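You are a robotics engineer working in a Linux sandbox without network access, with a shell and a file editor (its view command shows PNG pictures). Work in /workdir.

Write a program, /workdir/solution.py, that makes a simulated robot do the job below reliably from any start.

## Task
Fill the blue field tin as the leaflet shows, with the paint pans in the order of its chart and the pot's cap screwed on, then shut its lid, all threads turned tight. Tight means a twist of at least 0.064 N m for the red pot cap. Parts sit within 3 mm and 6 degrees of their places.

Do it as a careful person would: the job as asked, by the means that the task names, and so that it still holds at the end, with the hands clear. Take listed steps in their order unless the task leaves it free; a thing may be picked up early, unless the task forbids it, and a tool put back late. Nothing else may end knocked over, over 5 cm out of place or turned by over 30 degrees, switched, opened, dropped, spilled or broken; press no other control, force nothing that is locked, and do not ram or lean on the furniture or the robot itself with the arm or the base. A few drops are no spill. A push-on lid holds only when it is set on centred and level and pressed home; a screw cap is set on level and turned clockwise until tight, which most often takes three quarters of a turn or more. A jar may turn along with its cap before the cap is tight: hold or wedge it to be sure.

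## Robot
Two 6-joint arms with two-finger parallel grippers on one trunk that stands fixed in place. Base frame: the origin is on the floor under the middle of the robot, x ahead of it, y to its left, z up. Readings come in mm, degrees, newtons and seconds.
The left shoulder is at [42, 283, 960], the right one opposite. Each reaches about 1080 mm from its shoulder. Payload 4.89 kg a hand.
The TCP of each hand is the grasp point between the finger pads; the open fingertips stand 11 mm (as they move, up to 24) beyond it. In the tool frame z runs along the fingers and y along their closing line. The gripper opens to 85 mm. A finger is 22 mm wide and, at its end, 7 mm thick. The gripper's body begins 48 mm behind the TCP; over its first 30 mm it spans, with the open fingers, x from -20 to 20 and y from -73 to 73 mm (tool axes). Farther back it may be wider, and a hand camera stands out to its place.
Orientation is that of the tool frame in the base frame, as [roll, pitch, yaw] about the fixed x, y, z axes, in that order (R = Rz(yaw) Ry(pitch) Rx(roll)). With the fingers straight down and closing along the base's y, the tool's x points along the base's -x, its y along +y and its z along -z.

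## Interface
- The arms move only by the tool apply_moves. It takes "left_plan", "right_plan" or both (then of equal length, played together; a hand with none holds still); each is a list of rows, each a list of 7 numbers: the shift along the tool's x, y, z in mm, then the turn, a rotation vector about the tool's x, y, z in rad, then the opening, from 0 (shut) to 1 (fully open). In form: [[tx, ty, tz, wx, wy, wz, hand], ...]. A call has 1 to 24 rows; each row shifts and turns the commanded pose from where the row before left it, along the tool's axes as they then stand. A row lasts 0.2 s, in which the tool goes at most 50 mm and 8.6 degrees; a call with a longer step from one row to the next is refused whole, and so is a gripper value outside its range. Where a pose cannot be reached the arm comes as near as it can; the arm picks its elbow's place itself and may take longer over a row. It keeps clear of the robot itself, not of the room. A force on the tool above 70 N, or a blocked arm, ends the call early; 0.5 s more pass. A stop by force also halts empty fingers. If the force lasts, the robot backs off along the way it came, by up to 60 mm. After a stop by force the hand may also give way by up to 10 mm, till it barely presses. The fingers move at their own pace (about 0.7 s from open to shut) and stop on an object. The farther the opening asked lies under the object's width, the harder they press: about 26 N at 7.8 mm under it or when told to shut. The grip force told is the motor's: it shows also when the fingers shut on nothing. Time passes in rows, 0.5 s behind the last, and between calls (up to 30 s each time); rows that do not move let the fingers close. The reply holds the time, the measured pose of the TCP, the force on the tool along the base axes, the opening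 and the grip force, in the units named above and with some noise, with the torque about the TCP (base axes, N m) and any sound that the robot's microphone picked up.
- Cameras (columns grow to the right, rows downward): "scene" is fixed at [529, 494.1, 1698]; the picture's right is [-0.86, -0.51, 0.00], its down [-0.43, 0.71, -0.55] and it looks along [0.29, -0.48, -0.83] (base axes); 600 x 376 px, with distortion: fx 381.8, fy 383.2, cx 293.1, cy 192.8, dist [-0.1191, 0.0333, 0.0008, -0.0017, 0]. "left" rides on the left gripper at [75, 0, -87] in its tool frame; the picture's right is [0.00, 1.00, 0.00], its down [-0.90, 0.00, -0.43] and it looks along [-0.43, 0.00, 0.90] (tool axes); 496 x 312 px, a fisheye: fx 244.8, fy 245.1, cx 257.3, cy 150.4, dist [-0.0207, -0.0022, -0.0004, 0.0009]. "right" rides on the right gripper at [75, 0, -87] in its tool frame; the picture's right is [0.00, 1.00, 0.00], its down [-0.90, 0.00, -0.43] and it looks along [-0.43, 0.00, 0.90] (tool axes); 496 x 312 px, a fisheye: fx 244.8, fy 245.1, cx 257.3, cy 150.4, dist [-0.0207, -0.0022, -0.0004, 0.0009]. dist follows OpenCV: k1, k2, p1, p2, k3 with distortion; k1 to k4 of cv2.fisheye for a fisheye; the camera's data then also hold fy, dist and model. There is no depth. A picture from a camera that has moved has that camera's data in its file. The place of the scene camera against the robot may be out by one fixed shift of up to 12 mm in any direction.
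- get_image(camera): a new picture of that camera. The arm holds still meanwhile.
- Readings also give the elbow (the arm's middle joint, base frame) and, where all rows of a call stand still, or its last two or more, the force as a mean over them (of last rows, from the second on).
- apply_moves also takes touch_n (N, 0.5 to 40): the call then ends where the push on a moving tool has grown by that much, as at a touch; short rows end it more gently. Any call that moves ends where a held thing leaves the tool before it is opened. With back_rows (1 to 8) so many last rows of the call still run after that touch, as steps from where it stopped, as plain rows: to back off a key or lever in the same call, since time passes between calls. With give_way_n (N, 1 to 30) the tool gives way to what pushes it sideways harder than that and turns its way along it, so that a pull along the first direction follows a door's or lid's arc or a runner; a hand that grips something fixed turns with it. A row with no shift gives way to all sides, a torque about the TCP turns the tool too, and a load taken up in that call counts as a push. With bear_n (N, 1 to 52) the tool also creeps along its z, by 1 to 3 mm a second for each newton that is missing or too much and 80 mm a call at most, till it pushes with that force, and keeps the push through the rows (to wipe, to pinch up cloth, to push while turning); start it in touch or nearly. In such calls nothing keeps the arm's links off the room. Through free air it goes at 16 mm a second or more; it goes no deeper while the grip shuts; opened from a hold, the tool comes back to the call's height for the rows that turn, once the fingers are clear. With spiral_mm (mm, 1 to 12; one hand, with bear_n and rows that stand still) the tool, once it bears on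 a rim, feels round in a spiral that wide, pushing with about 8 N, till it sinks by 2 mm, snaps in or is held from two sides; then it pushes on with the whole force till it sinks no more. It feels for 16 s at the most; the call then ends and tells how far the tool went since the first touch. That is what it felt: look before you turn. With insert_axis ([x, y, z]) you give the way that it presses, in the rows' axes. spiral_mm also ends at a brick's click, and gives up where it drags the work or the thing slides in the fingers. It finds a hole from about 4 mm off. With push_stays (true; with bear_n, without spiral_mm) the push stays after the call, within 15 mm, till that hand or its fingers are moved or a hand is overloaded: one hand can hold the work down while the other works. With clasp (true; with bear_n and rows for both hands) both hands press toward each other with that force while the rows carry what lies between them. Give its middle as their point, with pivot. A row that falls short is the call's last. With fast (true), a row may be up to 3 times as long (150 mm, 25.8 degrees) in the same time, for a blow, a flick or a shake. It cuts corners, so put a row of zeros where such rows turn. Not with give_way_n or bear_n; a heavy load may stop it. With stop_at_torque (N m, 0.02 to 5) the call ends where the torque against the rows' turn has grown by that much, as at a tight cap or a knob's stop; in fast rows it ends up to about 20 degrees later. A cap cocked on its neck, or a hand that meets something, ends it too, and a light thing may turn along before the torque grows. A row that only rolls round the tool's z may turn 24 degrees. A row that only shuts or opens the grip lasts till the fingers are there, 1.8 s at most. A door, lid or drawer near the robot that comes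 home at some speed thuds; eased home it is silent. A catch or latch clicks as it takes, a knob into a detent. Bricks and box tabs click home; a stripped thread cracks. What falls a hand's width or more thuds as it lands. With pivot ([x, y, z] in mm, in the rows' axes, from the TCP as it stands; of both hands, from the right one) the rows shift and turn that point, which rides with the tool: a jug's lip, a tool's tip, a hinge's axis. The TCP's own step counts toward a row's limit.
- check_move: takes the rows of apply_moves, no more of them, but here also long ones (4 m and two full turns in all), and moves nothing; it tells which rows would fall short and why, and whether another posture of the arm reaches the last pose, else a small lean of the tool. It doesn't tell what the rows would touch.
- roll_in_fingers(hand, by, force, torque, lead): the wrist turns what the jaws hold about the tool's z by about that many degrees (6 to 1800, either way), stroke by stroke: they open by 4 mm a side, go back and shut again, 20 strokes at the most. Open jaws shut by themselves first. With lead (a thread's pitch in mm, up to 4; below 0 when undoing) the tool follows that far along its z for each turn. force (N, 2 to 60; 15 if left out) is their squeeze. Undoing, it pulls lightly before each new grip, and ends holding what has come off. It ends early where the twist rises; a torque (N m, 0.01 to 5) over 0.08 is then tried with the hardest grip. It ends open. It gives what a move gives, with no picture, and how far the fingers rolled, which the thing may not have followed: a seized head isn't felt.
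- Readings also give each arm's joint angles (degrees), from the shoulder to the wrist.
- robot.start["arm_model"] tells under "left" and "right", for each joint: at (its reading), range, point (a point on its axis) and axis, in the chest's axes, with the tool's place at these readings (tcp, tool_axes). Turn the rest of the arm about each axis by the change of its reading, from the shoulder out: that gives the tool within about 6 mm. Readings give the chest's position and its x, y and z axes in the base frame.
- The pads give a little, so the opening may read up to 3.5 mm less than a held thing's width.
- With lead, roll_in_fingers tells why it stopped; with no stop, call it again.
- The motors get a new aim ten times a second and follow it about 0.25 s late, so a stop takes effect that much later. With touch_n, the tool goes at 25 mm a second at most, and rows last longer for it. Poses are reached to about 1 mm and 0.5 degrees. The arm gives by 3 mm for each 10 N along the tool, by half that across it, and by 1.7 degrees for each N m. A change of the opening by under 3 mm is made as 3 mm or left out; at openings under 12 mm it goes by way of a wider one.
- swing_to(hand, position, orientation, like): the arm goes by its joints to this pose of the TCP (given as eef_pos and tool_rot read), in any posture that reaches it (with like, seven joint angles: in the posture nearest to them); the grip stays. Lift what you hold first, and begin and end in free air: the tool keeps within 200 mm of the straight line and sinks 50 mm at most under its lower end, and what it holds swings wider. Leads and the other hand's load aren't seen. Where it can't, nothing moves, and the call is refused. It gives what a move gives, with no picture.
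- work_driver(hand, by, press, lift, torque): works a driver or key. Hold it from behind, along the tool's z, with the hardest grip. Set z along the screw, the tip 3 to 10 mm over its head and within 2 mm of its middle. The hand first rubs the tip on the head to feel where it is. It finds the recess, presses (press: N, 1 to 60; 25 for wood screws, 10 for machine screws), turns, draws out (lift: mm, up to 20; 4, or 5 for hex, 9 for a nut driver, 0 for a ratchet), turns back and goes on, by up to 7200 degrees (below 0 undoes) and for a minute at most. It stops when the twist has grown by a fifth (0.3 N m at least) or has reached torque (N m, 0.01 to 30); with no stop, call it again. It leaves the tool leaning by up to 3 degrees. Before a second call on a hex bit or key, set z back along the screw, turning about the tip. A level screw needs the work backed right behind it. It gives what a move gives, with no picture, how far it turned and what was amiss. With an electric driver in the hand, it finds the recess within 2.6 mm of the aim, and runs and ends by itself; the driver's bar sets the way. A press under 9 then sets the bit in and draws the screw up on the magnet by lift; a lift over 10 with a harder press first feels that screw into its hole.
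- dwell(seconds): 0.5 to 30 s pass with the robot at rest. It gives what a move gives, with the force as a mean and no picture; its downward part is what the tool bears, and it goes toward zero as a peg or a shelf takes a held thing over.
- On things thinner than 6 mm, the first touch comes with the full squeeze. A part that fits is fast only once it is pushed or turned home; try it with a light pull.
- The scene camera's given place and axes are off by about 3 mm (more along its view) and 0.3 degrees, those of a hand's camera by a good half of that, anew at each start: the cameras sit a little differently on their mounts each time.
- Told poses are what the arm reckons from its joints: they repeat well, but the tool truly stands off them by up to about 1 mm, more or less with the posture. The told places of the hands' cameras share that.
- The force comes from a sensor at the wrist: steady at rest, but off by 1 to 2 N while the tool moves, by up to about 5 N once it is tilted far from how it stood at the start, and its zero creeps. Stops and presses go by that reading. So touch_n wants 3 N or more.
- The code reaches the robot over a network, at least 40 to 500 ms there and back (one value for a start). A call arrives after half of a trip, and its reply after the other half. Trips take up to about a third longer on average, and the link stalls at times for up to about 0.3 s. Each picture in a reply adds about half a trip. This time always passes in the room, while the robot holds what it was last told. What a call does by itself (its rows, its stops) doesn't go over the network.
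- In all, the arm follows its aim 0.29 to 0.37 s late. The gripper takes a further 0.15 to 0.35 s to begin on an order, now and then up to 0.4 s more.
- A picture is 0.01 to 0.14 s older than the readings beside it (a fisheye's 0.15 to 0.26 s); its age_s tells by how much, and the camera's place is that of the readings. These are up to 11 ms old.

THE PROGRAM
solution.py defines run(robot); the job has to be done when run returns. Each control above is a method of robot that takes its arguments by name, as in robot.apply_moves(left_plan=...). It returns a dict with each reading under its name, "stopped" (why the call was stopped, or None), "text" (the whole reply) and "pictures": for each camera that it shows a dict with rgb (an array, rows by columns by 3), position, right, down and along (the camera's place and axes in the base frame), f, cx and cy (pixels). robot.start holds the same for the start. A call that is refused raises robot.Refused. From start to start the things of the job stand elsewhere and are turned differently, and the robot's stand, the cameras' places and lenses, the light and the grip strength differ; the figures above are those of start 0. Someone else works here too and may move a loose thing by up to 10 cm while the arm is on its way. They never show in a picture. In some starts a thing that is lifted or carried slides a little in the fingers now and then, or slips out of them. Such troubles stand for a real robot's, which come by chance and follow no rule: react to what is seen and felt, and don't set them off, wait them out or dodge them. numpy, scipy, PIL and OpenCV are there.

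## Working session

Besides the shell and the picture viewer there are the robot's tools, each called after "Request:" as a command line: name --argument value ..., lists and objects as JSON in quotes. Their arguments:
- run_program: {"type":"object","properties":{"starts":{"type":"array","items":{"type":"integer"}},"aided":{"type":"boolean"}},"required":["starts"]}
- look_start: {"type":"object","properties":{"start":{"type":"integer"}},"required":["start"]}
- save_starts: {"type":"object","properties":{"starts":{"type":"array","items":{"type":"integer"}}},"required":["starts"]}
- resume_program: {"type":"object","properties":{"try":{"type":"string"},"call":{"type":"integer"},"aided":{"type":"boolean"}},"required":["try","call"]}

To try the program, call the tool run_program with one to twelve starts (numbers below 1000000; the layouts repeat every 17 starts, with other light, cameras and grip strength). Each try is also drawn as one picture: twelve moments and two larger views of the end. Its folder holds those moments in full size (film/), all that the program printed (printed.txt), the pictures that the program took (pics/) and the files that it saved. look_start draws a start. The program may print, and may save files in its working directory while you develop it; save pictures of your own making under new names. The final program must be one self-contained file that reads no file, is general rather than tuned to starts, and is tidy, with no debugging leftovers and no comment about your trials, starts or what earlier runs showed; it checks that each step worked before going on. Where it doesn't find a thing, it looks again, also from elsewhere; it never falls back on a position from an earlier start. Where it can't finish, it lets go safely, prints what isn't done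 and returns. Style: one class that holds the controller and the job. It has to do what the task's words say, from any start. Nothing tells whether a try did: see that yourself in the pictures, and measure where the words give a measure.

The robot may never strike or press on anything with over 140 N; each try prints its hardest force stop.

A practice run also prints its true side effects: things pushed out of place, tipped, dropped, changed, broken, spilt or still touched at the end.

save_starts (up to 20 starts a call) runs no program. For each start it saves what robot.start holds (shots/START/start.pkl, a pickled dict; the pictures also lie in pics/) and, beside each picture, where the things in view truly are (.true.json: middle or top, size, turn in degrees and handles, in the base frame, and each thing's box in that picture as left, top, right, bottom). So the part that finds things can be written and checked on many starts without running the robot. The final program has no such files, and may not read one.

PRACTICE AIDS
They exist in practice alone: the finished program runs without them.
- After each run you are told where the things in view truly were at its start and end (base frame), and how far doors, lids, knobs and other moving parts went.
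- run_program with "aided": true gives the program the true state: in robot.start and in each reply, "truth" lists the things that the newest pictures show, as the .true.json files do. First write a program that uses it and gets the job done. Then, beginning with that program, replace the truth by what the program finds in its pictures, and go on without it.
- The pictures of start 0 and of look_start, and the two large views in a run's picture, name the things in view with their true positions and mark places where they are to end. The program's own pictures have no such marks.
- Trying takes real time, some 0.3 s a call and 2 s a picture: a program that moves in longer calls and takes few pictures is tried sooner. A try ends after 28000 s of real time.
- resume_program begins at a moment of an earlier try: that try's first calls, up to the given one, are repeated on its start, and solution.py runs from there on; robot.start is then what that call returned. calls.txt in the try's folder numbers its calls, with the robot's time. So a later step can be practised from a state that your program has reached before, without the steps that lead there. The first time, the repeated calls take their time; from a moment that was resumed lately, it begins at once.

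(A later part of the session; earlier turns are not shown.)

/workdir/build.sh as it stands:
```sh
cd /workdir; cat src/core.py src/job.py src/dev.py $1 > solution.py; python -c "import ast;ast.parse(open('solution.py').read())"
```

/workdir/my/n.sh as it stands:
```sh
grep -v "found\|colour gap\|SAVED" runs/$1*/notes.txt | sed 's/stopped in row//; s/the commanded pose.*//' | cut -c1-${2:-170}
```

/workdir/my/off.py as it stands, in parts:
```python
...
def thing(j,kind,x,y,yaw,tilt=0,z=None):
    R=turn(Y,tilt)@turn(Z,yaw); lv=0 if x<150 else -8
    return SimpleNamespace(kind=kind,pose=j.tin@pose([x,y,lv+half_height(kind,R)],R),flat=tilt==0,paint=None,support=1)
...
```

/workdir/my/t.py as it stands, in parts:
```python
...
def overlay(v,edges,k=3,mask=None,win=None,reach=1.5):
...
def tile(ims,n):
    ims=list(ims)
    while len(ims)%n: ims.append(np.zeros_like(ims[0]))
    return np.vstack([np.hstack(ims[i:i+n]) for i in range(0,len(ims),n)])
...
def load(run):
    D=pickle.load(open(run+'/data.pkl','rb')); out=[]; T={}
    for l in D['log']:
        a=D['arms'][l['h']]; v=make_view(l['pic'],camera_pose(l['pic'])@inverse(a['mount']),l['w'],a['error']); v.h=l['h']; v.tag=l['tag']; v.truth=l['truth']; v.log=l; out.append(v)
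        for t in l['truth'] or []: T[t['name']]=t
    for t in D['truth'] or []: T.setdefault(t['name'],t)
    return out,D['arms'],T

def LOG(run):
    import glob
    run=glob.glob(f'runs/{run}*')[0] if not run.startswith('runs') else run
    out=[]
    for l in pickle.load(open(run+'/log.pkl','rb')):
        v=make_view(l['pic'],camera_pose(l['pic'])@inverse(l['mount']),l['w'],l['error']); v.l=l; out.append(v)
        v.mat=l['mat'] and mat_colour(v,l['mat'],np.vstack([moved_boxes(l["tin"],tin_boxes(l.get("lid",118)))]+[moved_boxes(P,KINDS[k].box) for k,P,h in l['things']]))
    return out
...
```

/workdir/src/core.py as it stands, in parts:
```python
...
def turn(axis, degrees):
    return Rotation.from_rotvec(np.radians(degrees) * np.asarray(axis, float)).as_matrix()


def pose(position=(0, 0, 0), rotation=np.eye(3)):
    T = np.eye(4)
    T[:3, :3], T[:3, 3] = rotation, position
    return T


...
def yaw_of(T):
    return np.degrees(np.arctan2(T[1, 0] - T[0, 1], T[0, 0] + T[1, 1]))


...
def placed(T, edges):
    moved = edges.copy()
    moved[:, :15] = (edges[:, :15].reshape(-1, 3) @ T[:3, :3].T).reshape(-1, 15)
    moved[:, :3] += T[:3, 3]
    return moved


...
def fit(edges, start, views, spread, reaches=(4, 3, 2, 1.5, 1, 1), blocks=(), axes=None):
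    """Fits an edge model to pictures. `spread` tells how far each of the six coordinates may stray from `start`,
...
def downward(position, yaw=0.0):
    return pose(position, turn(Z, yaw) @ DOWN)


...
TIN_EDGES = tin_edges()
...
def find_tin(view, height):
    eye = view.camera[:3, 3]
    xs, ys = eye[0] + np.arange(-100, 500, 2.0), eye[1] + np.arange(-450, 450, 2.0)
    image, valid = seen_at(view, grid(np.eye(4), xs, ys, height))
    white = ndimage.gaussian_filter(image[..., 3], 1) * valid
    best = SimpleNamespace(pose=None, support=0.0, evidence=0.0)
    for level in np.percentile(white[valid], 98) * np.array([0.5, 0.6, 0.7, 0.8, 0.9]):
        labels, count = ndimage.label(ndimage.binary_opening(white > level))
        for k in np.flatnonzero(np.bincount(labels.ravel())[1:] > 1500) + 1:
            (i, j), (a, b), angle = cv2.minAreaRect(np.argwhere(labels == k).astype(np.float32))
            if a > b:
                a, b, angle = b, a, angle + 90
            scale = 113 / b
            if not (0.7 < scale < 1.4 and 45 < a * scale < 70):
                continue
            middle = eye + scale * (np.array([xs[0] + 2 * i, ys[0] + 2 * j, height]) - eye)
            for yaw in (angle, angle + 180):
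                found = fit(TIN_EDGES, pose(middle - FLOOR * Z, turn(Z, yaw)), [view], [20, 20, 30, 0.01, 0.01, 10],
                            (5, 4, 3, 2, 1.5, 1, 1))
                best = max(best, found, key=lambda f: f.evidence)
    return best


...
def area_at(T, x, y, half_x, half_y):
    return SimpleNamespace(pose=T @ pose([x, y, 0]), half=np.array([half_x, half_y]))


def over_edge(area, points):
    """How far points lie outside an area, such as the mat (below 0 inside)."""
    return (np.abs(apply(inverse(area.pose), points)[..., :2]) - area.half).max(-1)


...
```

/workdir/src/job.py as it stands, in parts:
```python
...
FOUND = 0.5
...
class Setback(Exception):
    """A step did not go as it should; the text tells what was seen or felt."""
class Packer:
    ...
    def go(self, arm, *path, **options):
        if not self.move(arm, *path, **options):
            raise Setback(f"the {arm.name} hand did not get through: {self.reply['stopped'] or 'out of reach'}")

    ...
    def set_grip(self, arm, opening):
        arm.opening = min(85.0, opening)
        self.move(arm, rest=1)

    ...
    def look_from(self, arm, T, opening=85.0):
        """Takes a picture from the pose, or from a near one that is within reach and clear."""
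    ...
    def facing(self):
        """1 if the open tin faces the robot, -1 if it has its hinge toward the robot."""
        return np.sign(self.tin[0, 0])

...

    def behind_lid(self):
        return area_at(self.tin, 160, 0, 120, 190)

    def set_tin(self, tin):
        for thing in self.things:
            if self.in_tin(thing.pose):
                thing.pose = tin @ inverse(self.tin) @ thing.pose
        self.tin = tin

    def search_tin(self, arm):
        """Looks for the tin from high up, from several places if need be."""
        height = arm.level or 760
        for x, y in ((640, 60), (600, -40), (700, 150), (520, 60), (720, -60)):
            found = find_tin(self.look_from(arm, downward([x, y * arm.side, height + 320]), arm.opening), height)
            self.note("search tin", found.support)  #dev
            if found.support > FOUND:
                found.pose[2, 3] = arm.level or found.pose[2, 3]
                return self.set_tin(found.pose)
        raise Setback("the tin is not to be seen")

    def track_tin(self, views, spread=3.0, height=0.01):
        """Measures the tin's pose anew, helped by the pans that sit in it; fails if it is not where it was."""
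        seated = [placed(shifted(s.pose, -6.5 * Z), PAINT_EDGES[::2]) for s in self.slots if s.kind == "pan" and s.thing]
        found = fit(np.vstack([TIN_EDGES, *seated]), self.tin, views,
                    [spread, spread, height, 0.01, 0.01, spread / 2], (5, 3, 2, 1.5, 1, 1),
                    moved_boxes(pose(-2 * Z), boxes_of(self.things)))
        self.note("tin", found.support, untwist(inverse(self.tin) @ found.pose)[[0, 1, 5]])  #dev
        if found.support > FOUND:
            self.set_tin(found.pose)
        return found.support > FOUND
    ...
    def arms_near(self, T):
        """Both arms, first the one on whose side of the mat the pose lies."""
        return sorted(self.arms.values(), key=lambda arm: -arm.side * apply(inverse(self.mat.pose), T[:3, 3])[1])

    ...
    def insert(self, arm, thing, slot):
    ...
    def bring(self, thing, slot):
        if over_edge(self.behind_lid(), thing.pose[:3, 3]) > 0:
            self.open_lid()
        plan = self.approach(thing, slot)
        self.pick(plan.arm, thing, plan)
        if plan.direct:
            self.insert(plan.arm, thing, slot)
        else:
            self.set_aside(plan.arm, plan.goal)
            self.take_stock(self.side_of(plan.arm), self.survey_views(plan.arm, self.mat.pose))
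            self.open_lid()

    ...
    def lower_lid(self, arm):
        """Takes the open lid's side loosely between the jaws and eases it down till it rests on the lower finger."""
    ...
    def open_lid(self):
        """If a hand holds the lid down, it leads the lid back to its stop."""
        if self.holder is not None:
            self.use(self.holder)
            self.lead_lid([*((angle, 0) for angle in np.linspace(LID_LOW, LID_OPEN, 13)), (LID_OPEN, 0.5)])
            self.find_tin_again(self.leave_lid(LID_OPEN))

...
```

Request:
run_program --starts '[11,54,59]' --aided true

```text
start 11: the program ran to its end; ended at 64 s after 34 calls; force stops 0; side effects: none; picture: runs/024_start11/film.png
truly, at the start (base frame, mm): blue field tin middle [863.0, -15.0, 769.0], turned 89.0 degrees; yellow paint pan middle [782.0, -230.0, 764.0], turned -30.0 degrees; orange paint pan middle [721.0, 222.0, 764.0], turned 147.0 degrees; red paint pan middle [732.0, -273.0, 764.0], turned 21.0 degrees; pink paint pan middle [721.0, 334.0, 764.0], turned 15.0 degrees; purple paint pan middle [820.0, 238.0, 764.0], turned -103.0 degrees; blue paint pan middle [874.0, -165.0, 764.0], turned -67.0 degrees; teal paint pan middle [734.0, 383.0, 756.0], turned -136.0 degrees; green paint pan middle [821.0, -345.0, 764.0], turned 124.0 degrees; beige paint pan middle [766.0, 311.0, 764.0], turned -147.0 degrees; brown paint pan middle [794.0, -162.0, 764.0], turned 106.0 degrees; grey paint pan middle [722.0, -395.0, 756.0], turned 48.0 degrees; black paint pan middle [760.0, 200.0, 764.0], turned -177.0 degrees; small wiping sponge middle [882.0, 392.0, 758.0], turned -52.0 degrees; little mixing dish middle [822.0, 346.0, 765.0], turned 56.0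 degrees; square water pot middle [781.0, -290.0, 770.0], turned -85.0 degrees
truly, at the end (base frame, mm): blue field tin middle [863.0, -15.0, 769.0], turned 89.0 degrees; yellow paint pan middle [782.0, -230.0, 764.0], turned -30.0 degrees; orange paint pan middle [721.0, 222.0, 764.0], turned 147.0 degrees; red paint pan middle [732.0, -273.0, 764.0], turned 21.0 degrees; pink paint pan middle [721.0, 334.0, 764.0], turned 15.0 degrees; purple paint pan middle [820.0, 238.0, 764.0], turned -103.0 degrees; blue paint pan middle [874.0, -165.0, 764.0], turned -67.0 degrees; teal paint pan middle [734.0, 383.0, 756.0], turned -136.0 degrees; green paint pan middle [821.0, -345.0, 764.0], turned 124.0 degrees; beige paint pan middle [766.0, 311.0, 764.0], turned -147.0 degrees; brown paint pan middle [794.0, -162.0, 764.0], turned 106.0 degrees; grey paint pan middle [722.0, -395.0, 756.0], turned 48.0 degrees; black paint pan middle [760.0, 200.0, 764.0], turned -177.0 degrees; small wiping sponge middle [882.0, 392.0, 758.0], turned -52.0 degrees; little mixing dish middle [822.0, 346.0, 765.0], turned 56.0 degrees; square water pot middle [781.0, -290.0, 770.0], turned -85.0 degrees
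Traceback (most recent call last):
  File "solution.py", line 1629, in run
    job = Packer(spy); job.run()
                       ~~~~~~~^^
  File "solution.py", line 1587, in run
    self.prepare()
    ~~~~~~~~~~~~^^
  File "solution.py", line 1077, in prepare
    raise Setback("the tin could not be measured")
<run_path>.Setback: the tin could not be measured

real 86 s, 34 calls, 15 pictures

start 54: the program ran to its end; ended at 1347 s after 636 calls; force stops 0; side effects: none; picture: runs/024_start54/film.png
truly, at the start (base frame, mm): blue field tin middle [788.0, 45.0, 769.0], turned -90.0 degrees; yellow paint pan middle [814.0, -115.0, 764.0], turned -81.0 degrees; orange paint pan middle [753.0, 335.0, 764.0], turned 39.0 degrees; red paint pan middle [718.0, -275.0, 764.0], turned 69.0 degrees; pink paint pan middle [830.0, 443.0, 756.0], turned 74.0 degrees; purple paint pan middle [812.0, 198.0, 764.0], turned -23.0 degrees; teal paint pan middle [779.0, 268.0, 764.0], turned 106.0 degrees; green paint pan middle [929.0, -353.0, 756.0], turned 76.0 degrees; beige paint pan middle [729.0, 236.0, 764.0], turned 171.0 degrees; brown paint pan middle [880.0, -203.0, 764.0], turned 78.0 degrees; grey paint pan middle [866.0, -292.0, 764.0], turned -132.0 degrees; black paint pan middle [865.0, 268.0, 764.0], turned -74.0 degrees; small wiping sponge middle [800.0, 362.0, 766.0], turned 35.0 degrees; little mixing dish middle [741.0, 431.0, 761.0], turned 40.0 degrees; square water pot middle [785.0, -322.0, 770.0], turned -84.0 degrees; blue water brush middle [902.0, 285.0, 769.0], turned 180.0 degrees
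truly, at the end (base frame, mm): blue field tin middle [796.0, 44.0, 769.0], turned -90.0 degrees; yellow paint pan middle [821.0, 112.0, 768.0], turned -90.0 degrees; orange paint pan middle [822.0, 89.0, 768.0], turned 90.0 degrees; red paint pan middle [822.0, 67.0, 768.0], turned -90.0 degrees; pink paint pan middle [821.0, 44.0, 768.0], turned 90.0 degrees; purple paint pan middle [822.0, 22.0, 768.0], turned -90.0 degrees; blue paint pan middle [821.0, -1.0, 768.0], turned -90.0 degrees; teal paint pan middle [767.0, 112.0, 768.0], turned -90.0 degrees; green paint pan middle [768.0, 89.0, 768.0], turned -90.0 degrees; beige paint pan middle [767.0, 67.0, 768.0], turned 90.0 degrees; brown paint pan middle [768.0, 45.0, 768.0], turned -90.0 degrees; grey paint pan middle [768.0, 22.0, 768.0], turned 90.0 degrees; black paint pan middle [768.0, -1.0, 768.0], turned 90.0 degrees; small wiping sponge middle [765.0, 142.0, 770.0], turned 90.0 degrees; little mixing dish middle [766.0, -43.0, 769.0], turned -45.0 degrees; square water pot middle [823.0, -43.0, 774.0], turned 179.0 degrees
Trying again: the paint pan 6 is not where it was.
Trying again: the paint pan 6 is not where it was.
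real 2131 s, 636 calls, 146 pictures

start 59: the program ran to its end; ended at 1121 s after 585 calls; force stops 0; side effects: none; picture: runs/024_start59/film.png
truly, at the start (base frame, mm): blue field tin middle [688.0, -5.0, 769.0], turned -90.0 degrees; yellow paint pan middle [687.0, -217.0, 764.0], turned -15.0 degrees; orange paint pan middle [657.0, 264.0, 764.0], turned -90.0 degrees; red paint pan middle [827.0, -288.0, 764.0], turned -83.0 degrees; pink paint pan middle [748.0, 336.0, 764.0], turned 126.0 degrees; purple paint pan middle [693.0, 185.0, 764.0], turned -13.0 degrees; blue paint pan middle [848.0, -139.0, 761.0], turned 153.0 degrees; teal paint pan middle [643.0, 178.0, 764.0], turned 113.0 degrees; green paint pan middle [762.0, -225.0, 764.0], turned -137.0 degrees; beige paint pan middle [735.0, 158.0, 764.0], turned 109.0 degrees; brown paint pan middle [626.0, -159.0, 764.0], turned 147.0 degrees; grey paint pan middle [708.0, -386.0, 756.0], turned -93.0 degrees; black paint pan middle [672.0, 379.0, 760.0], turned -67.0 degrees; small wiping sponge middle [623.0, 319.0, 766.0], turned -42.0 degrees; little mixing dish middle [804.0, 373.0, 762.0], turned 3.0 degrees; square water pot middle [811.0, -348.0, 770.0], turned -132.0 degrees
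truly, at the end (base frame, mm): blue field tin middle [690.0, -5.0, 769.0], turned -90.0 degrees; yellow paint pan middle [716.0, 63.0, 768.0], turned -89.0 degrees; orange paint pan middle [716.0, 40.0, 768.0], turned -90.0 degrees; red paint pan middle [716.0, 18.0, 768.0], turned -90.0 degrees; pink paint pan middle [715.0, -5.0, 768.0], turned -90.0 degrees; purple paint pan middle [716.0, -27.0, 768.0], turned -90.0 degrees; blue paint pan middle [716.0, -50.0, 768.0], turned -90.0 degrees; teal paint pan middle [661.0, 63.0, 768.0], turned 90.0 degrees; green paint pan middle [662.0, 40.0, 768.0], turned 90.0 degrees; beige paint pan middle [662.0, 18.0, 768.0], turned 90.0 degrees; brown paint pan middle [662.0, -5.0, 768.0], turned 90.0 degrees; grey paint pan middle [662.0, -27.0, 768.0], turned -90.0 degrees; black paint pan middle [662.0, -50.0, 768.0], turned -90.0 degrees; small wiping sponge middle [658.0, 93.0, 770.0], turned 90.0 degrees; little mixing dish middle [660.0, -93.0, 769.0], turned -46.0 degrees; square water pot middle [718.0, -92.0, 774.0], turned -1.0 degrees
real 1815 s, 585 calls, 127 pictures
```

```bash
cd /workdir; sh my/n.sh 024_start11 | head -30; echo; sh my/n.sh 024_start54 150 | awk '/paint pan 5/{f=1} f' | sed -n '8,48p'; sh my/n.sh 024_start54 150 | tail -42
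```

```text
   4     8 p0   search tin 0.71
   7    16 p1   tin 0.33 [ 1.8 -7.4  1.4]
  10    24 p2   search tin 0.00
  12    27 p3   search tin 0.52
  14    29 p4   tin 0.10 [ 0.6  2.8 -0.5]
  16    32 p5   search tin 0.00
  18    35 p6   search tin 0.00
  20    38 p7   search tin 0.65
  22    41 p8   tin 0.61 [-0.   0.8  0.1]
  24    46 p9   tin 0.48 [ 2.2 -3.6 -0.2]
  26    50 p10  search tin 0.00
  28    52 p11  search tin 0.00
  30    55 p12  search tin 0.68
  32    59 p13  tin 0.61 [0.1 0.3 0.2]
  34    63 p14  tin 0.47 [ 1.8 -3.6 -0.1]
Traceback (most recent call last):
  File "solution.py", line 1629, in run
    job = Packer(spy); job.run()
                       ~~~~~~~^^
  File "solution.py", line 1587, in run
    self.prepare()
    ~~~~~~~~~~~~^^
  File "solution.py", line 1077, in prepare
    raise Setback("the tin could not be measured")
<run_path>.Setback: the tin could not be measured


 177   338 p43  tin 0.77 [ 1.1 -0.1  0.1]
 177   338 p43  check paint pan 5 0.92 [-0.4 -0.4 -0.  -0.3  0.3  0.2]
 182   355 p45  close look 0.00  34.39 [0. 0. 0. 0. 0. 0.]
 182   355 p45  SETBACK the paint pan 6 is not where it was
 185   362 p46  tin 0.90 [-1.  -0.7 -0.1]
 199   398 p53  close look 0.00  31.60 [0. 0. 0. 0. 0. 0.]
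 199   398 p53  SETBACK the paint pan 6 is not where it was
 202   405 p54  tin 0.91 [0.3 0.3 0. ]
 217   442 p61  tin 0.77 [0.9 0.5 0.1]
 217   442 p61  new spot None
 219   446 p62  tin 0.92 [-0.4 -0.5 -0.1]
 227   468 p66  tin 0.89 [-0.2  0.1  0. ]
 248   525 p74  close look 0.87  32.93 [ 0.2 -0.1 -0.4 -0.3 -0.3  0.1]
 248   525 p74  PLAN paint pan 6 right False 16.95  [  8.2 -25.8   0.   18.1] [ 15. -26.   0.  30.] 44.00 [ 9.7  0.  25.4]
 250   558 p75  close look 0.78  32.51 [ 0.  -0.1 -0.1 -0.4 -0.3  0.4]
 252   562 p75  felt [-3.1  0.8 -4.8] [ 0.3  1.6 -0.6]
 256   568 p75  gripped 30.00 22.60 [-0.2 -0.3 -0.7  0.3  0.2 -0.3]
 258   570 p76  held 0.84 [ 0.8 -0.1 -0.1 -0.  -0.1  0.1]
 280   625 p80  tin 0.92 [ 0.5 -0.5  0. ]
 280   625 p80  PLAN paint pan 6 right True 3.60 flat [-0.  -0.   0.  28.9] [-0.   0.   0.  89.7] 44.00 [-10.    0.   23.3]
 283   634 p81  close look 0.94 flat 0.00 [-0.4  0.1 -0.  -0.  -0.  -0.2]
 286   639 p81  gripped 30.00 22.60 [ 0.4 -0.   0.1  0.   0.2 -0. ]
 288   641 p82  held 0.75 [-0.4 -0.1 -0.2 -0.  -2.4  0.1]
 290   644 p83  held 0.71 [ 0.   0.  -0.   0.   0.  -0.1]
 290   644 p83  tin 0.70 [-0.5 -0.1 -0.1]
 294   653 p83  pressed [-0.2  0.4  0.3] [ 0.3  0.3 -0.5] [-1.5 -0.2 13.2] [3. 3. 3.] 89.55
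 300   662 p85  tin 0.77 [ 0.1 -0.2  0.2]
 300   662 p85  check paint pan 6 0.94 [-0.1  0.1  0.4  0.5  0.  -0. ]
 300   662 p85  PLAN paint pan 7 left True 3.82 flat [  0.   -0.    0.  -74.2] [-0.  -0.   0.  89.8] 44.00 [10.   0.  23.3]
 303   671 p86  close look 0.94 flat 0.00 [ 0.1 -0.1  0.  -0.   0.  -0. ]
 308   680 p86  gripped 30.00 23.40 [ 0.2 -0.1  0.1 -0.3 -0.2  0.1]
 310   682 p87  held 0.75 [-0.5 -0.1 -0.2  0.  -1.1 -0.3]
 312   688 p88  held 0.66 [-0.1  0.1  0.  -0.  -0.5  0.1]
 312   688 p88  tin 0.85 [ 0.6  0.5 -0.1]
 316   696 p88  pressed [-0.3  0.1  3.6] [-0.4 -0.   2.9] [-5.9  3.8 13.3] [-3. 10. -6.] 89.48
 323   707 p88  pressed [-1.4  0.7  0.5] [-0.5  0.3 -0.1] [-1.3  1.7 12.5] [ 3. 11. -4.] 89.48
 329   720 p90  tin 0.81 [ 0.1 -0.3 -0. ]
 329   720 p90  check paint pan 7 0.89 [ 0.  -0.3  0.6 -1.4  0.5 -0.2]
 329   720 p90  PLAN paint pan 8 right True 0.83 flat [ 0.   0.  -0.  75.5] [-0.   0.   0.  89.7] 44.00 [ 0.   0.  23.3]
 332   730 p91  close look 0.97 flat 0.00 [-0.1 -0.7 -0.   0.   0.   0.1]
 337   738 p91  gripped 30.00 22.10 [ 0.4 -0.3  0.5  0.2 -0.3  0.1]
 578      REPLY right joints allow a turn about the tool's z of: [230.0, -110.0] |  5 (right hand): the torque grew by the amount asked; 
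 578  1217 p135 stiff [ 30.  -87.7  48.5] 75.60 [-1.  9. -8.]
 579  1219 p135 step 74.00 [-2.1 -0.4  8.3] [-1.  4. -3.] 0.00
 580  1221 p135 step 72.20 [-3.2 -1.1  8. ] [2. 3. 6.] 0.00
 581  1223 p135 step 70.30 [-3.3 -0.9  8.2] [-2.  1.  8.] 0.00
 582  1225 p135 step 68.10 [-3.  -0.9  8.2] [-2.  9.  7.] 0.00
 583  1227 p135 step 66.20 [-2.7 -1.2  7.8] [ 1. 13.  9.] 0.00
 584  1229 p135 step 64.50 [-2.7 -0.4  8.3] [-8. 10. 13.] 0.00
 585  1231 p135 step 62.30 [-2.6 -1.2  8. ] [ 1. 12. 12.] 0.00
 591  1241 p137 tin 0.79 [ 1.6 -0.3  0.2]
 591  1241 p137 check cap 0.96 [-0.1 -0.1 -0.4 -1.9  0.1 -0. ]
 596  1251 p139 tin 0.84 [-0.3 -0.1 -0. ]
 596  1251 p139 check paint pan 1 0.75 [-0.1 -0.2  0.7  2.1 -0.2 -0.2]
 596  1251 p139 check paint pan 2 0.85 [ 0.5 -0.4  0.3 -1.4 -0.2 -0.1]
 596  1251 p139 check paint pan 3 0.88 [-0.4 -0.1  0.3  1.1  0.1 -0.1]
 596  1251 p139 check paint pan 4 0.87 [ 0.3 -0.1  0.3  0.5 -0.2 -0. ]
 596  1251 p139 check paint pan 5 0.89 [-0.5 -0.1  0.5 -0.6  0.2  0.3]
 596  1251 p139 check paint pan 6 0.87 [0.2 0.1 0.6 0.7 0.1 0.1]
 596  1251 p139 check paint pan 7 0.84 [ 0.3 -0.3  0.6 -1.4  0.2 -0.1]
 596  1251 p139 check paint pan 8 0.89 [-0.2  0.4  0.4  1.6 -0.5  0.1]
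 596  1251 p139 check paint pan 9 0.84 [ 0.  -0.2  0.1  0.5 -0.1  0.3]
 596  1251 p139 check paint pan 10 0.87 [-0.2 -0.4  0.5  0.3 -0.4 -0.2]
 596  1251 p139 check paint pan 11 0.87 [-0.3 -0.3  0.3 -0.6 -0.1 -0.6]
 596  1251 p139 check paint pan 12 0.87 [ 0.3 -0.2  0.7 -0.   0.  -0.1]
 596  1251 p139 check sponge 0.92 [0.3 0.4 0.2 0.9 0.5 0.1]
 596  1251 p139 check dish 0.82 [-0.9 -0.4  0.2 -0.5 -0.4 -0. ]
 596  1251 p139 check pot 0.78 [-0.1 -0.   1.2 -1.5 -1.6 -0.7]
 596  1251 p139 check cap 0.93 [-0.   0.   0.2 -1.6  1.4 -0. ]
 596  1251 p139 PLAN brush left True 3.08 flat [-0.6 -1.6  0.  89.6] [-0.  -0.   0.  90.1] 25.00 [ 0.   0.  23.9]
 599  1262 p140 close look 0.88 flat 1.88 [ 0.  -1.1 -0.1  0.   0.4  0.3]
 603  1268 p140 gripped 10.80 23.20 [ 0.1  0.1 -0.  -0.2  0.   0.2]
 605  1270 p141 held 0.87 [-1.3 -0.1 -0.1  0.  -0.5 -0.1]
 607  1275 p142 held 0.86 [ 0.1 -0.1 -0.1  0.   0.3  0.1]
 607  1275 p142 tin 0.86 [ 1.5  1.  -0.2]
 613  1286 p142 pressed [-0.3  0.   0. ] [-0.4  0.  -1.1] [-2.5  0.9  8.8] [ 5.  6. -1.] 89.88
 619  1295 p144 tin 0.79 [ 0.4 -0.5  0.1]
 619  1295 p144 check brush 0.82 [-1.  -0.3 -0.3 -0.   1.  -0.1]
 621  1300 p145 tin 0.90 [-0.2 -0.5 -0.1]
 628      REPLY left joints allow a turn about the tool's z of: [160.0, -180.0] | heard: thud
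 631  1336 p145 felt [ 0.3 -0.1  4.9] [0.8 0.3 0.3]
 632  1337 p145 felt [ 0.3 -0.1  5. ] [0.7 0.3 0.5]
 633  1340 p145 lid -0.07
```

View /workdir/runs/024_start54/film.png

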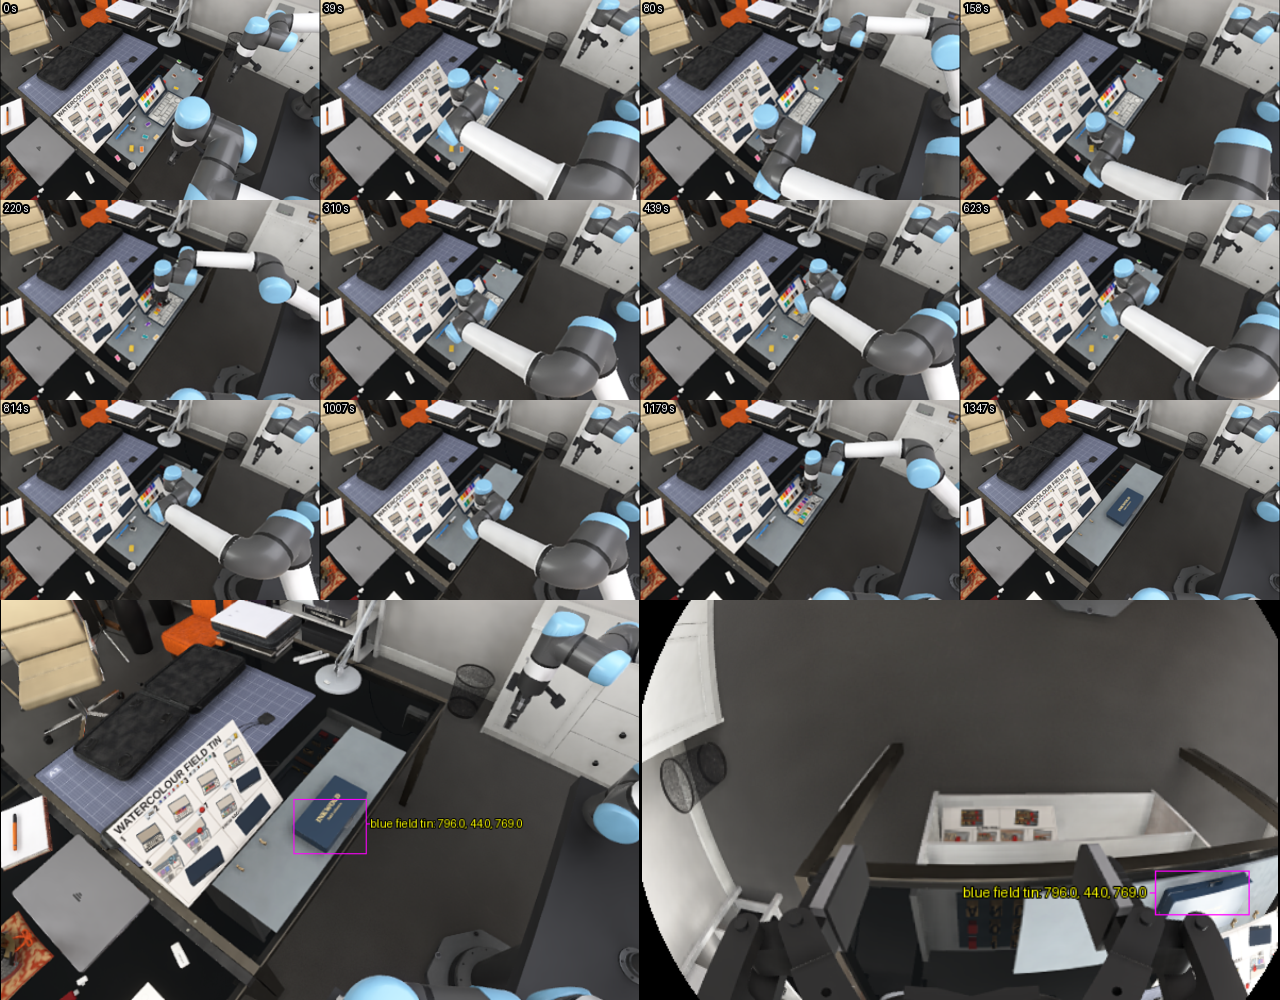

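```bash
cd /workdir && cat my/a3.py; python my/a3.py 024_start11 '[0,1,2,3,7,8,9,14]' 4
```

```text
import sys; sys.path.insert(0,'my')
from t import *
L=LOG(sys.argv[1]); idx=eval(sys.argv[2]); n=int(sys.argv[3])
ims=[]
for i in idx:
    if i<len(L):
        im=np.ascontiguousarray(L[i].rgb[:,:,::-1]); cv2.putText(im,str(i),(5,20),0,.6,(0,255,255),1); ims.append(im)
cv2.imwrite('pics/a3.png',tile(ims,n))
```

View /workdir/pics/a3.png

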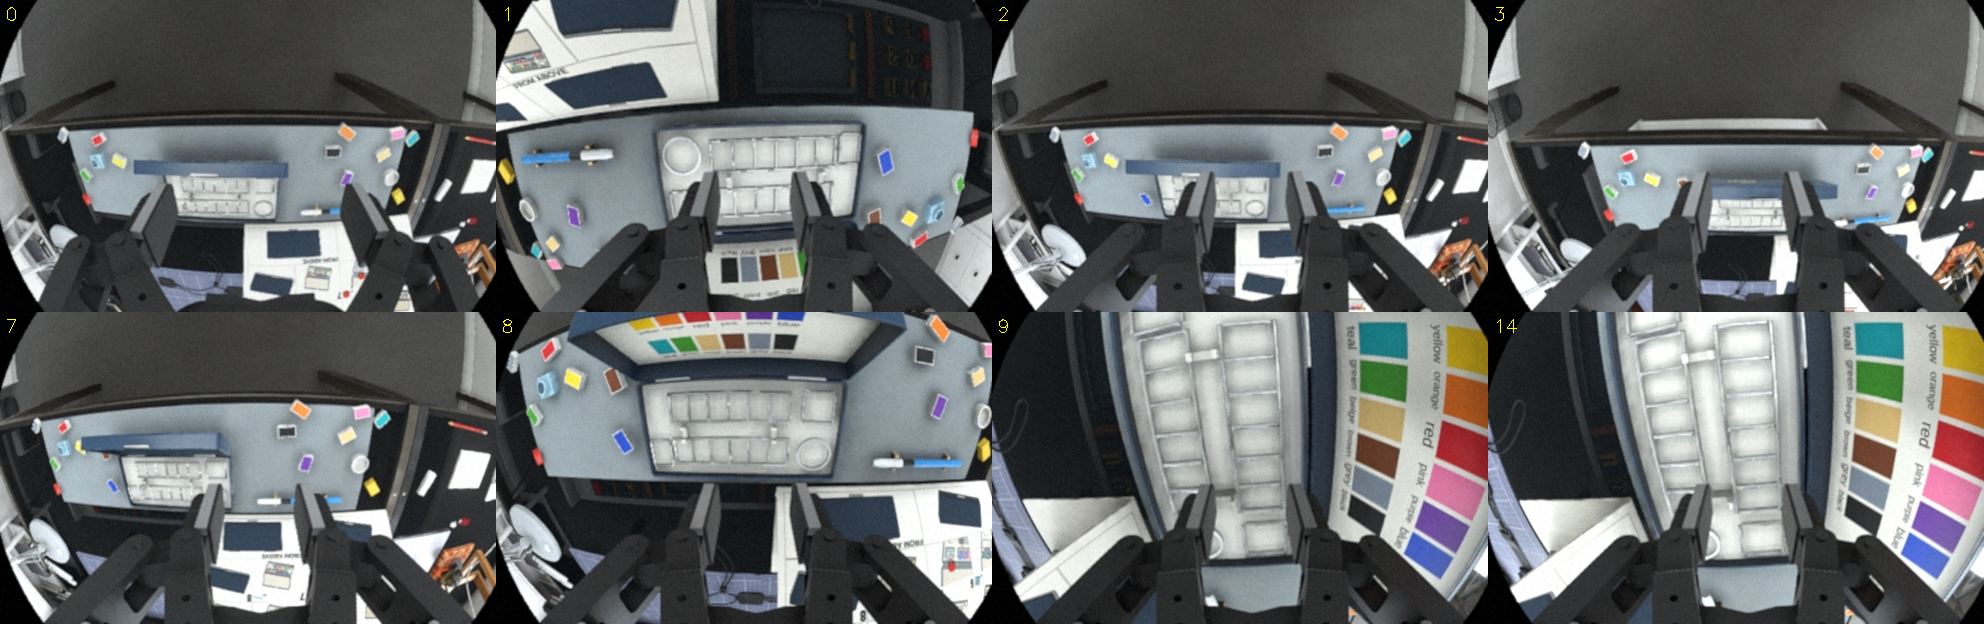

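```bash
cd /workdir && sed -n 30,60p my/t.py; cat > my/d8.py <<'E'
import sys; sys.path.insert(0,'my')
from t import *
L=LOG('024_start11'); raw=pickle.load(open('runs/024_start11/log.pkl','rb'))
for i,r in enumerate(raw): print(i, None if r['tin'] is None else (r['tin'][:3,3].round(1), round(yaw_of(r['tin']),1)), L[i].tool[:3,3].round())
T=pose([864,-15,758],turn(Z,179)); ims=[]
for i in (0,1,8,9):
    f=fit(TIN_EDGES,T,[L[i]],[6,6,5,.01,.01,3],(5,3,2,1.5,1,1)); print(i,f.support,f.evidence,f.pose[:3,3],yaw_of(f.pose))
    ims.append(overlay(L[i],placed(f.pose,TIN_EDGES),2))
cv2.imwrite('pics/a.png',tile(ims,2))
E
python my/d8.py
```

```text
def ticks(im,xr,yr,res,step=10):
    im=np.ascontiguousarray(np.clip(im,0,255).astype(np.uint8)[:,:,::-1])
    for y in range(-500,500,step):
        for x in range(-500,500,step):
            u,v=int(round((yr[1]-y)/res)),int(round((xr[1]-x)/res))
            if 0<=u<im.shape[1] and 0<=v<im.shape[0]:
                im[max(v-1,0):v+2,u]=im[v,max(u-1,0):u+2]=(0,0,255)
                if v<step/res: cv2.putText(im,str(y),(u-10,12),0,.4,(0,200,255),1)
                if u<step/res: cv2.putText(im,str(x),(2,v+4),0,.4,(0,200,255),1)
    return im
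def bundle(edges_of,x,sd,items,reaches=(3,2,1.5,1,1,1),show=False):
    """items: list of (view, mask); edges_of(x,i) gives world edges for item i"""
    x0=np.array(x,float); x=x0.copy(); sd=np.array(sd,float)
    for reach in reaches:
        Js,os,ts=[],[],[]
        for i,(v,m) in enumerate(items):
            E=edges_of(x,i); r=match(v,E,reach,v.mask if m is None else m)
            if r is None: continue
            p,n,o,t=r; idx=np.array([np.argmin(np.abs(E[:,:3]-a).sum(1)) for a in p])
            J=np.stack([(n*(edges_of(x+1e-4*e,i)[idx,:3]-p)).sum(1)/1e-4 for e in np.eye(len(x))],1)
            Js.append(J); os.append(o); ts.append(t)
        J,o,t=np.vstack(Js),np.concatenate(os),np.concatenate(ts); d=0*x
        for _ in range(4):
            w=t/(1+((o-J@d)/reach)**2)**2; H=(J.T*w)@J+np.diag(1/sd**2); d=np.linalg.solve(H,J.T@(w*o)-(x-x0)/sd**2)
        x=x+d
        if show: print(reach,x,np.median(np.abs(o-J@d)))
    return x,np.sqrt(np.diag(np.linalg.inv(H))),np.median(np.abs(o-J@d))
def tin_views():
    views=[]
    for key,(T,M) in CAL.items():
        h='left' if key.endswith('left') else 'right'; run=key[:-len(h)]
0 None [ 640.   60. 1079.]
1 (array([884.6, -11.6, 733.4]), np.float64(178.7)) [905.  10. 912.]
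2 (array([884.6, -11.6, 733.4]), np.float64(178.7)) [ 640.   60. 1079.]
3 (array([884.6, -11.6, 733.4]), np.float64(178.7)) [ 600.  -40. 1079.]
4 (array([ 705.2, -191.8,  880.9]), np.float64(-0.0)) [ 686. -171. 1060.]
5 (array([ 705.2, -191.8,  880.9]), np.float64(-0.0)) [ 640.   60. 1080.]
6 (array([ 705.2, -191.8,  880.9]), np.float64(-0.0)) [ 600.  -39. 1079.]
7 (array([ 705.2, -191.8,  880.9]), np.float64(-0.0)) [ 701.  151. 1080.]
8 (array([861.1, -14.3, 759.7]), np.float64(-0.7)) [841.   7. 939.]
9 (array([861.1, -13.5, 759.5]), np.float64(-0.6)) [843.  -1. 833.]
10 (array([861.1, -13.5, 759.5]), np.float64(-0.6)) [ 641.   60. 1079.]
11 (array([861.1, -13.5, 759.5]), np.float64(-0.6)) [ 600.  -39. 1079.]
12 (array([861.1, -13.5, 759.5]), np.float64(-0.6)) [ 701.  151. 1079.]
13 (array([861.3, -14.1, 760. ]), np.float64(-0.9)) [842.   7. 939.]
14 (array([861.4, -13.9, 759.2]), np.float64(-0.7)) [843.  -2. 833.]
0 0.5736635341410239 20.651810201550994 [861.43 -13.8  759.5 ] 177.51891155952583
1 0.7689226773858558 66.65483957364387 [866.28 -14.61 759.95] 179.26609678923714
8 0.8050469525281009 94.44248937247484 [861.23 -13.52 759.28] 179.2644040006473
9 0.9070213187981305 87.29107189044294 [863.29 -16.47 759.52] 179.20159612468817
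```

View /workdir/pics/a.png

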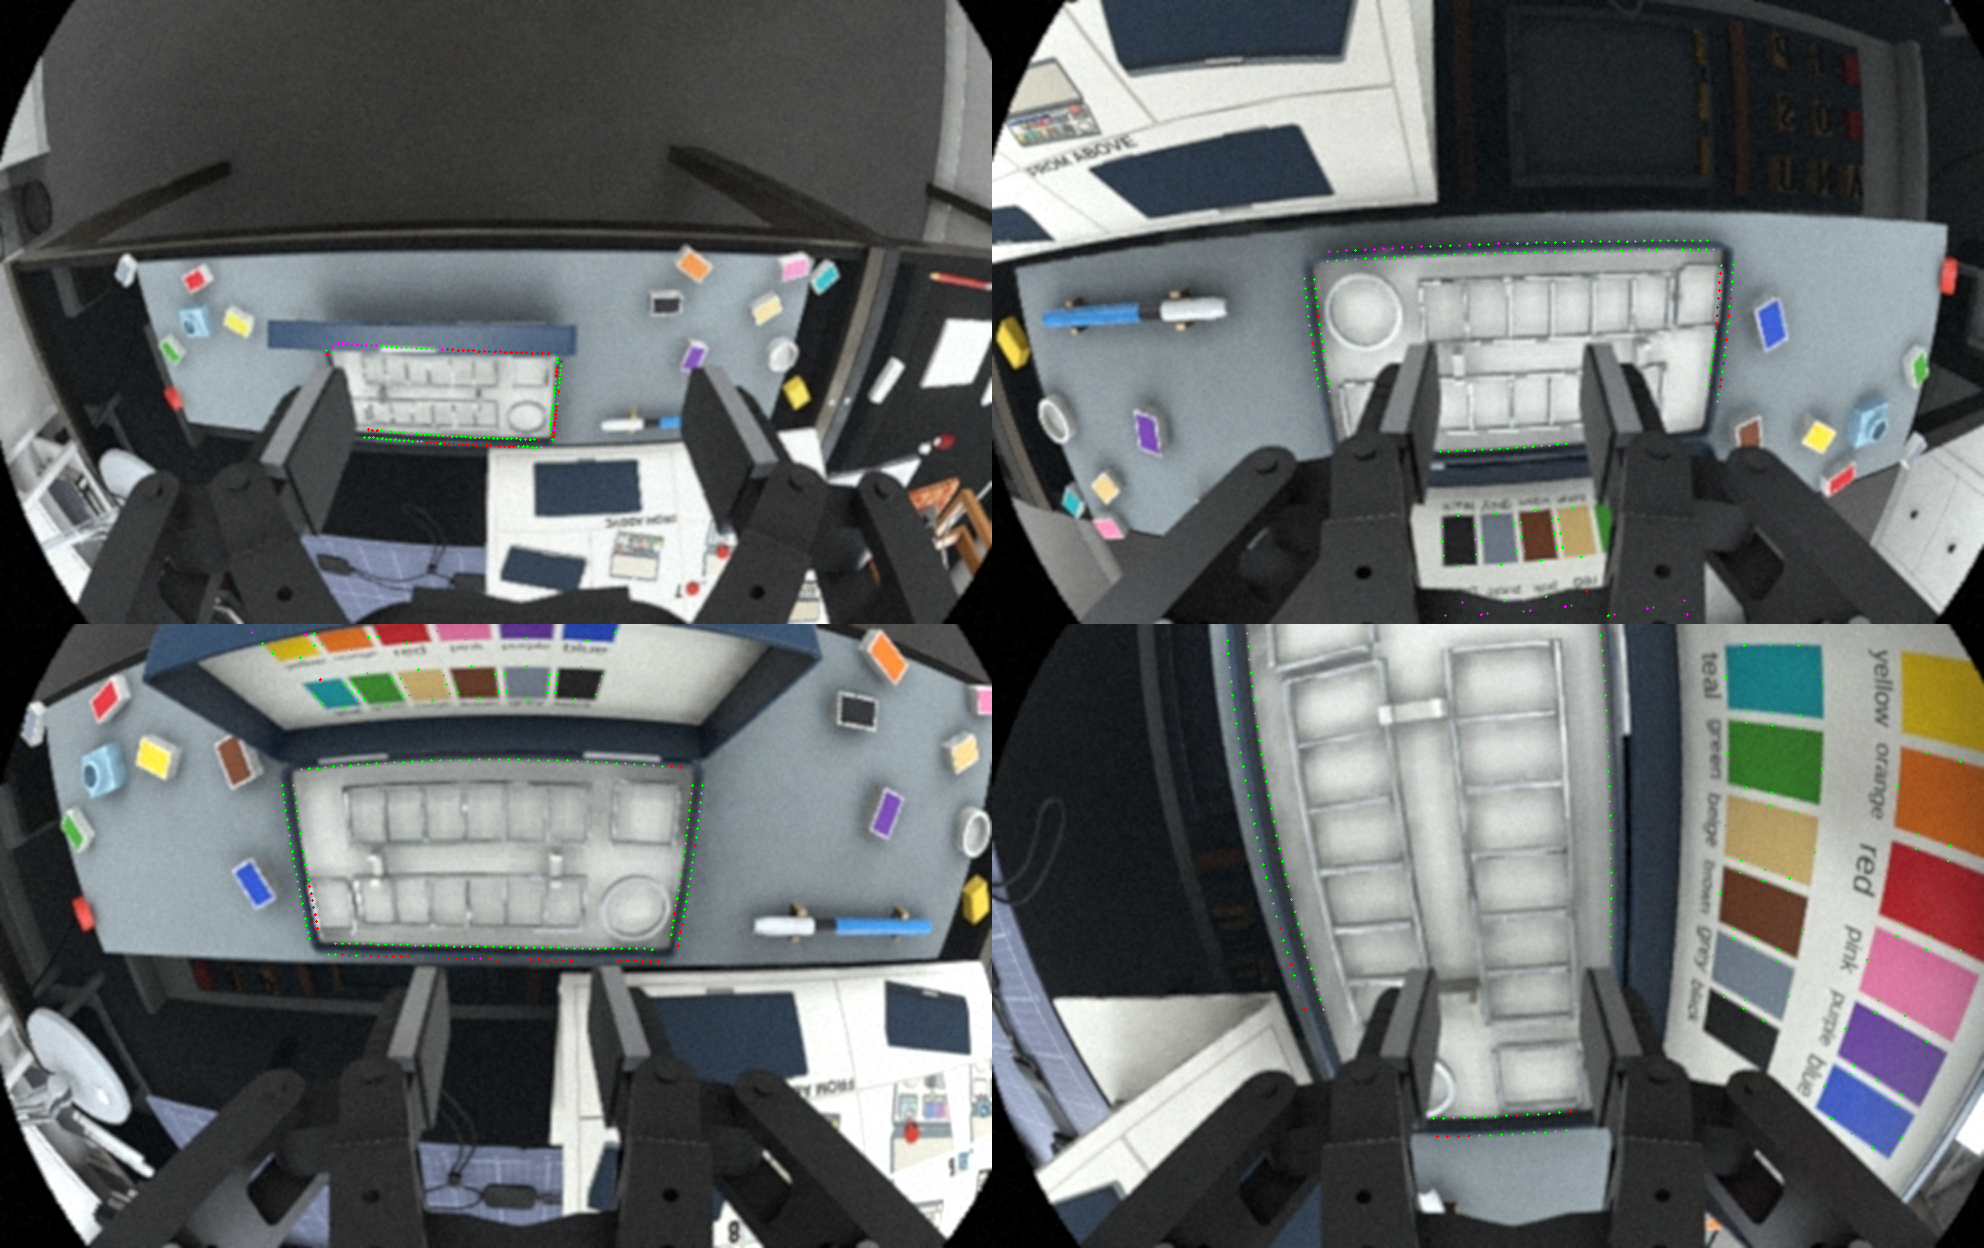

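```bash
cd /workdir && cat > my/e11.py <<'E'
import sys; sys.path.insert(0,'my'); from ed import *
sub('core','eye[0] + np.arange(-100, 500, 2.0)','eye[0] + np.arange(-350, 350, 2.0)')
job('search_tin','''
    def search_tin(self, arm):
        """Looks for the tin from high up, from several places if need be, and once more from above where it seems
        to be. The camera looks along the hinge, so that the chart shows whichever way round the tin stands."""
        height = arm.level or 760

        def look_at(x, y, z):
            found = find_tin(self.look_from(arm, downward([x, y, height + z], -90 * arm.side), arm.opening), height)
            self.note("search tin", found.support, found.evidence, None if found.pose is None else (found.pose[:3, 3], round(yaw_of(found.pose))))  #dev
            return found

        for x, y in ((750, 80), (700, -40), (820, -20), (660, 130), (800, 180), (600, 0), (750, -140)):
            rough = look_at(x, y * arm.side, 290)
            if rough.pose is not None:
                found = look_at(*rough.pose[:2, 3], 235)
                if found.support > FOUND:
                    found.pose[2, 3] = arm.level or found.pose[2, 3]
                    return self.set_tin(found.pose)
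        raise Setback("the tin is not to be seen")
''')
job('behind_lid','''
    def behind_lid(self, half_width=190):
        return area_at(self.tin, 160, 0, 120, half_width)
''')
sub('job','''        if over_edge(self.behind_lid(), thing.pose[:3, 3]) > 0:
            self.open_lid()
''','''        if over_edge(self.behind_lid(), thing.pose[:3, 3]) > 0:
            self.open_lid()
        elif self.holder is None and self.facing() > 0 and over_edge(self.behind_lid(110), thing.pose[:3, 3]) < -25:
            self.lower_lid(self.arms_near(thing.pose)[1])
''')
E
python my/e11.py; cat > my/x5.py <<'E'
def _short(self):
    left, right = self.arms.values()
    for arm in (right, left):
        self.go(arm, downward([460, 420 * arm.side, 1040]))
    self.search_tin(left)
    self.set_grip(left, 24); self.search_tin(left)
    self.go(left, downward([460, 420, 1040]))
    self.set_grip(right, 24); self.search_tin(right)
    print('\n'.join(OUT))
Packer.run = _short
E
sh build.sh my/x5.py
```

```text
(no output)
```

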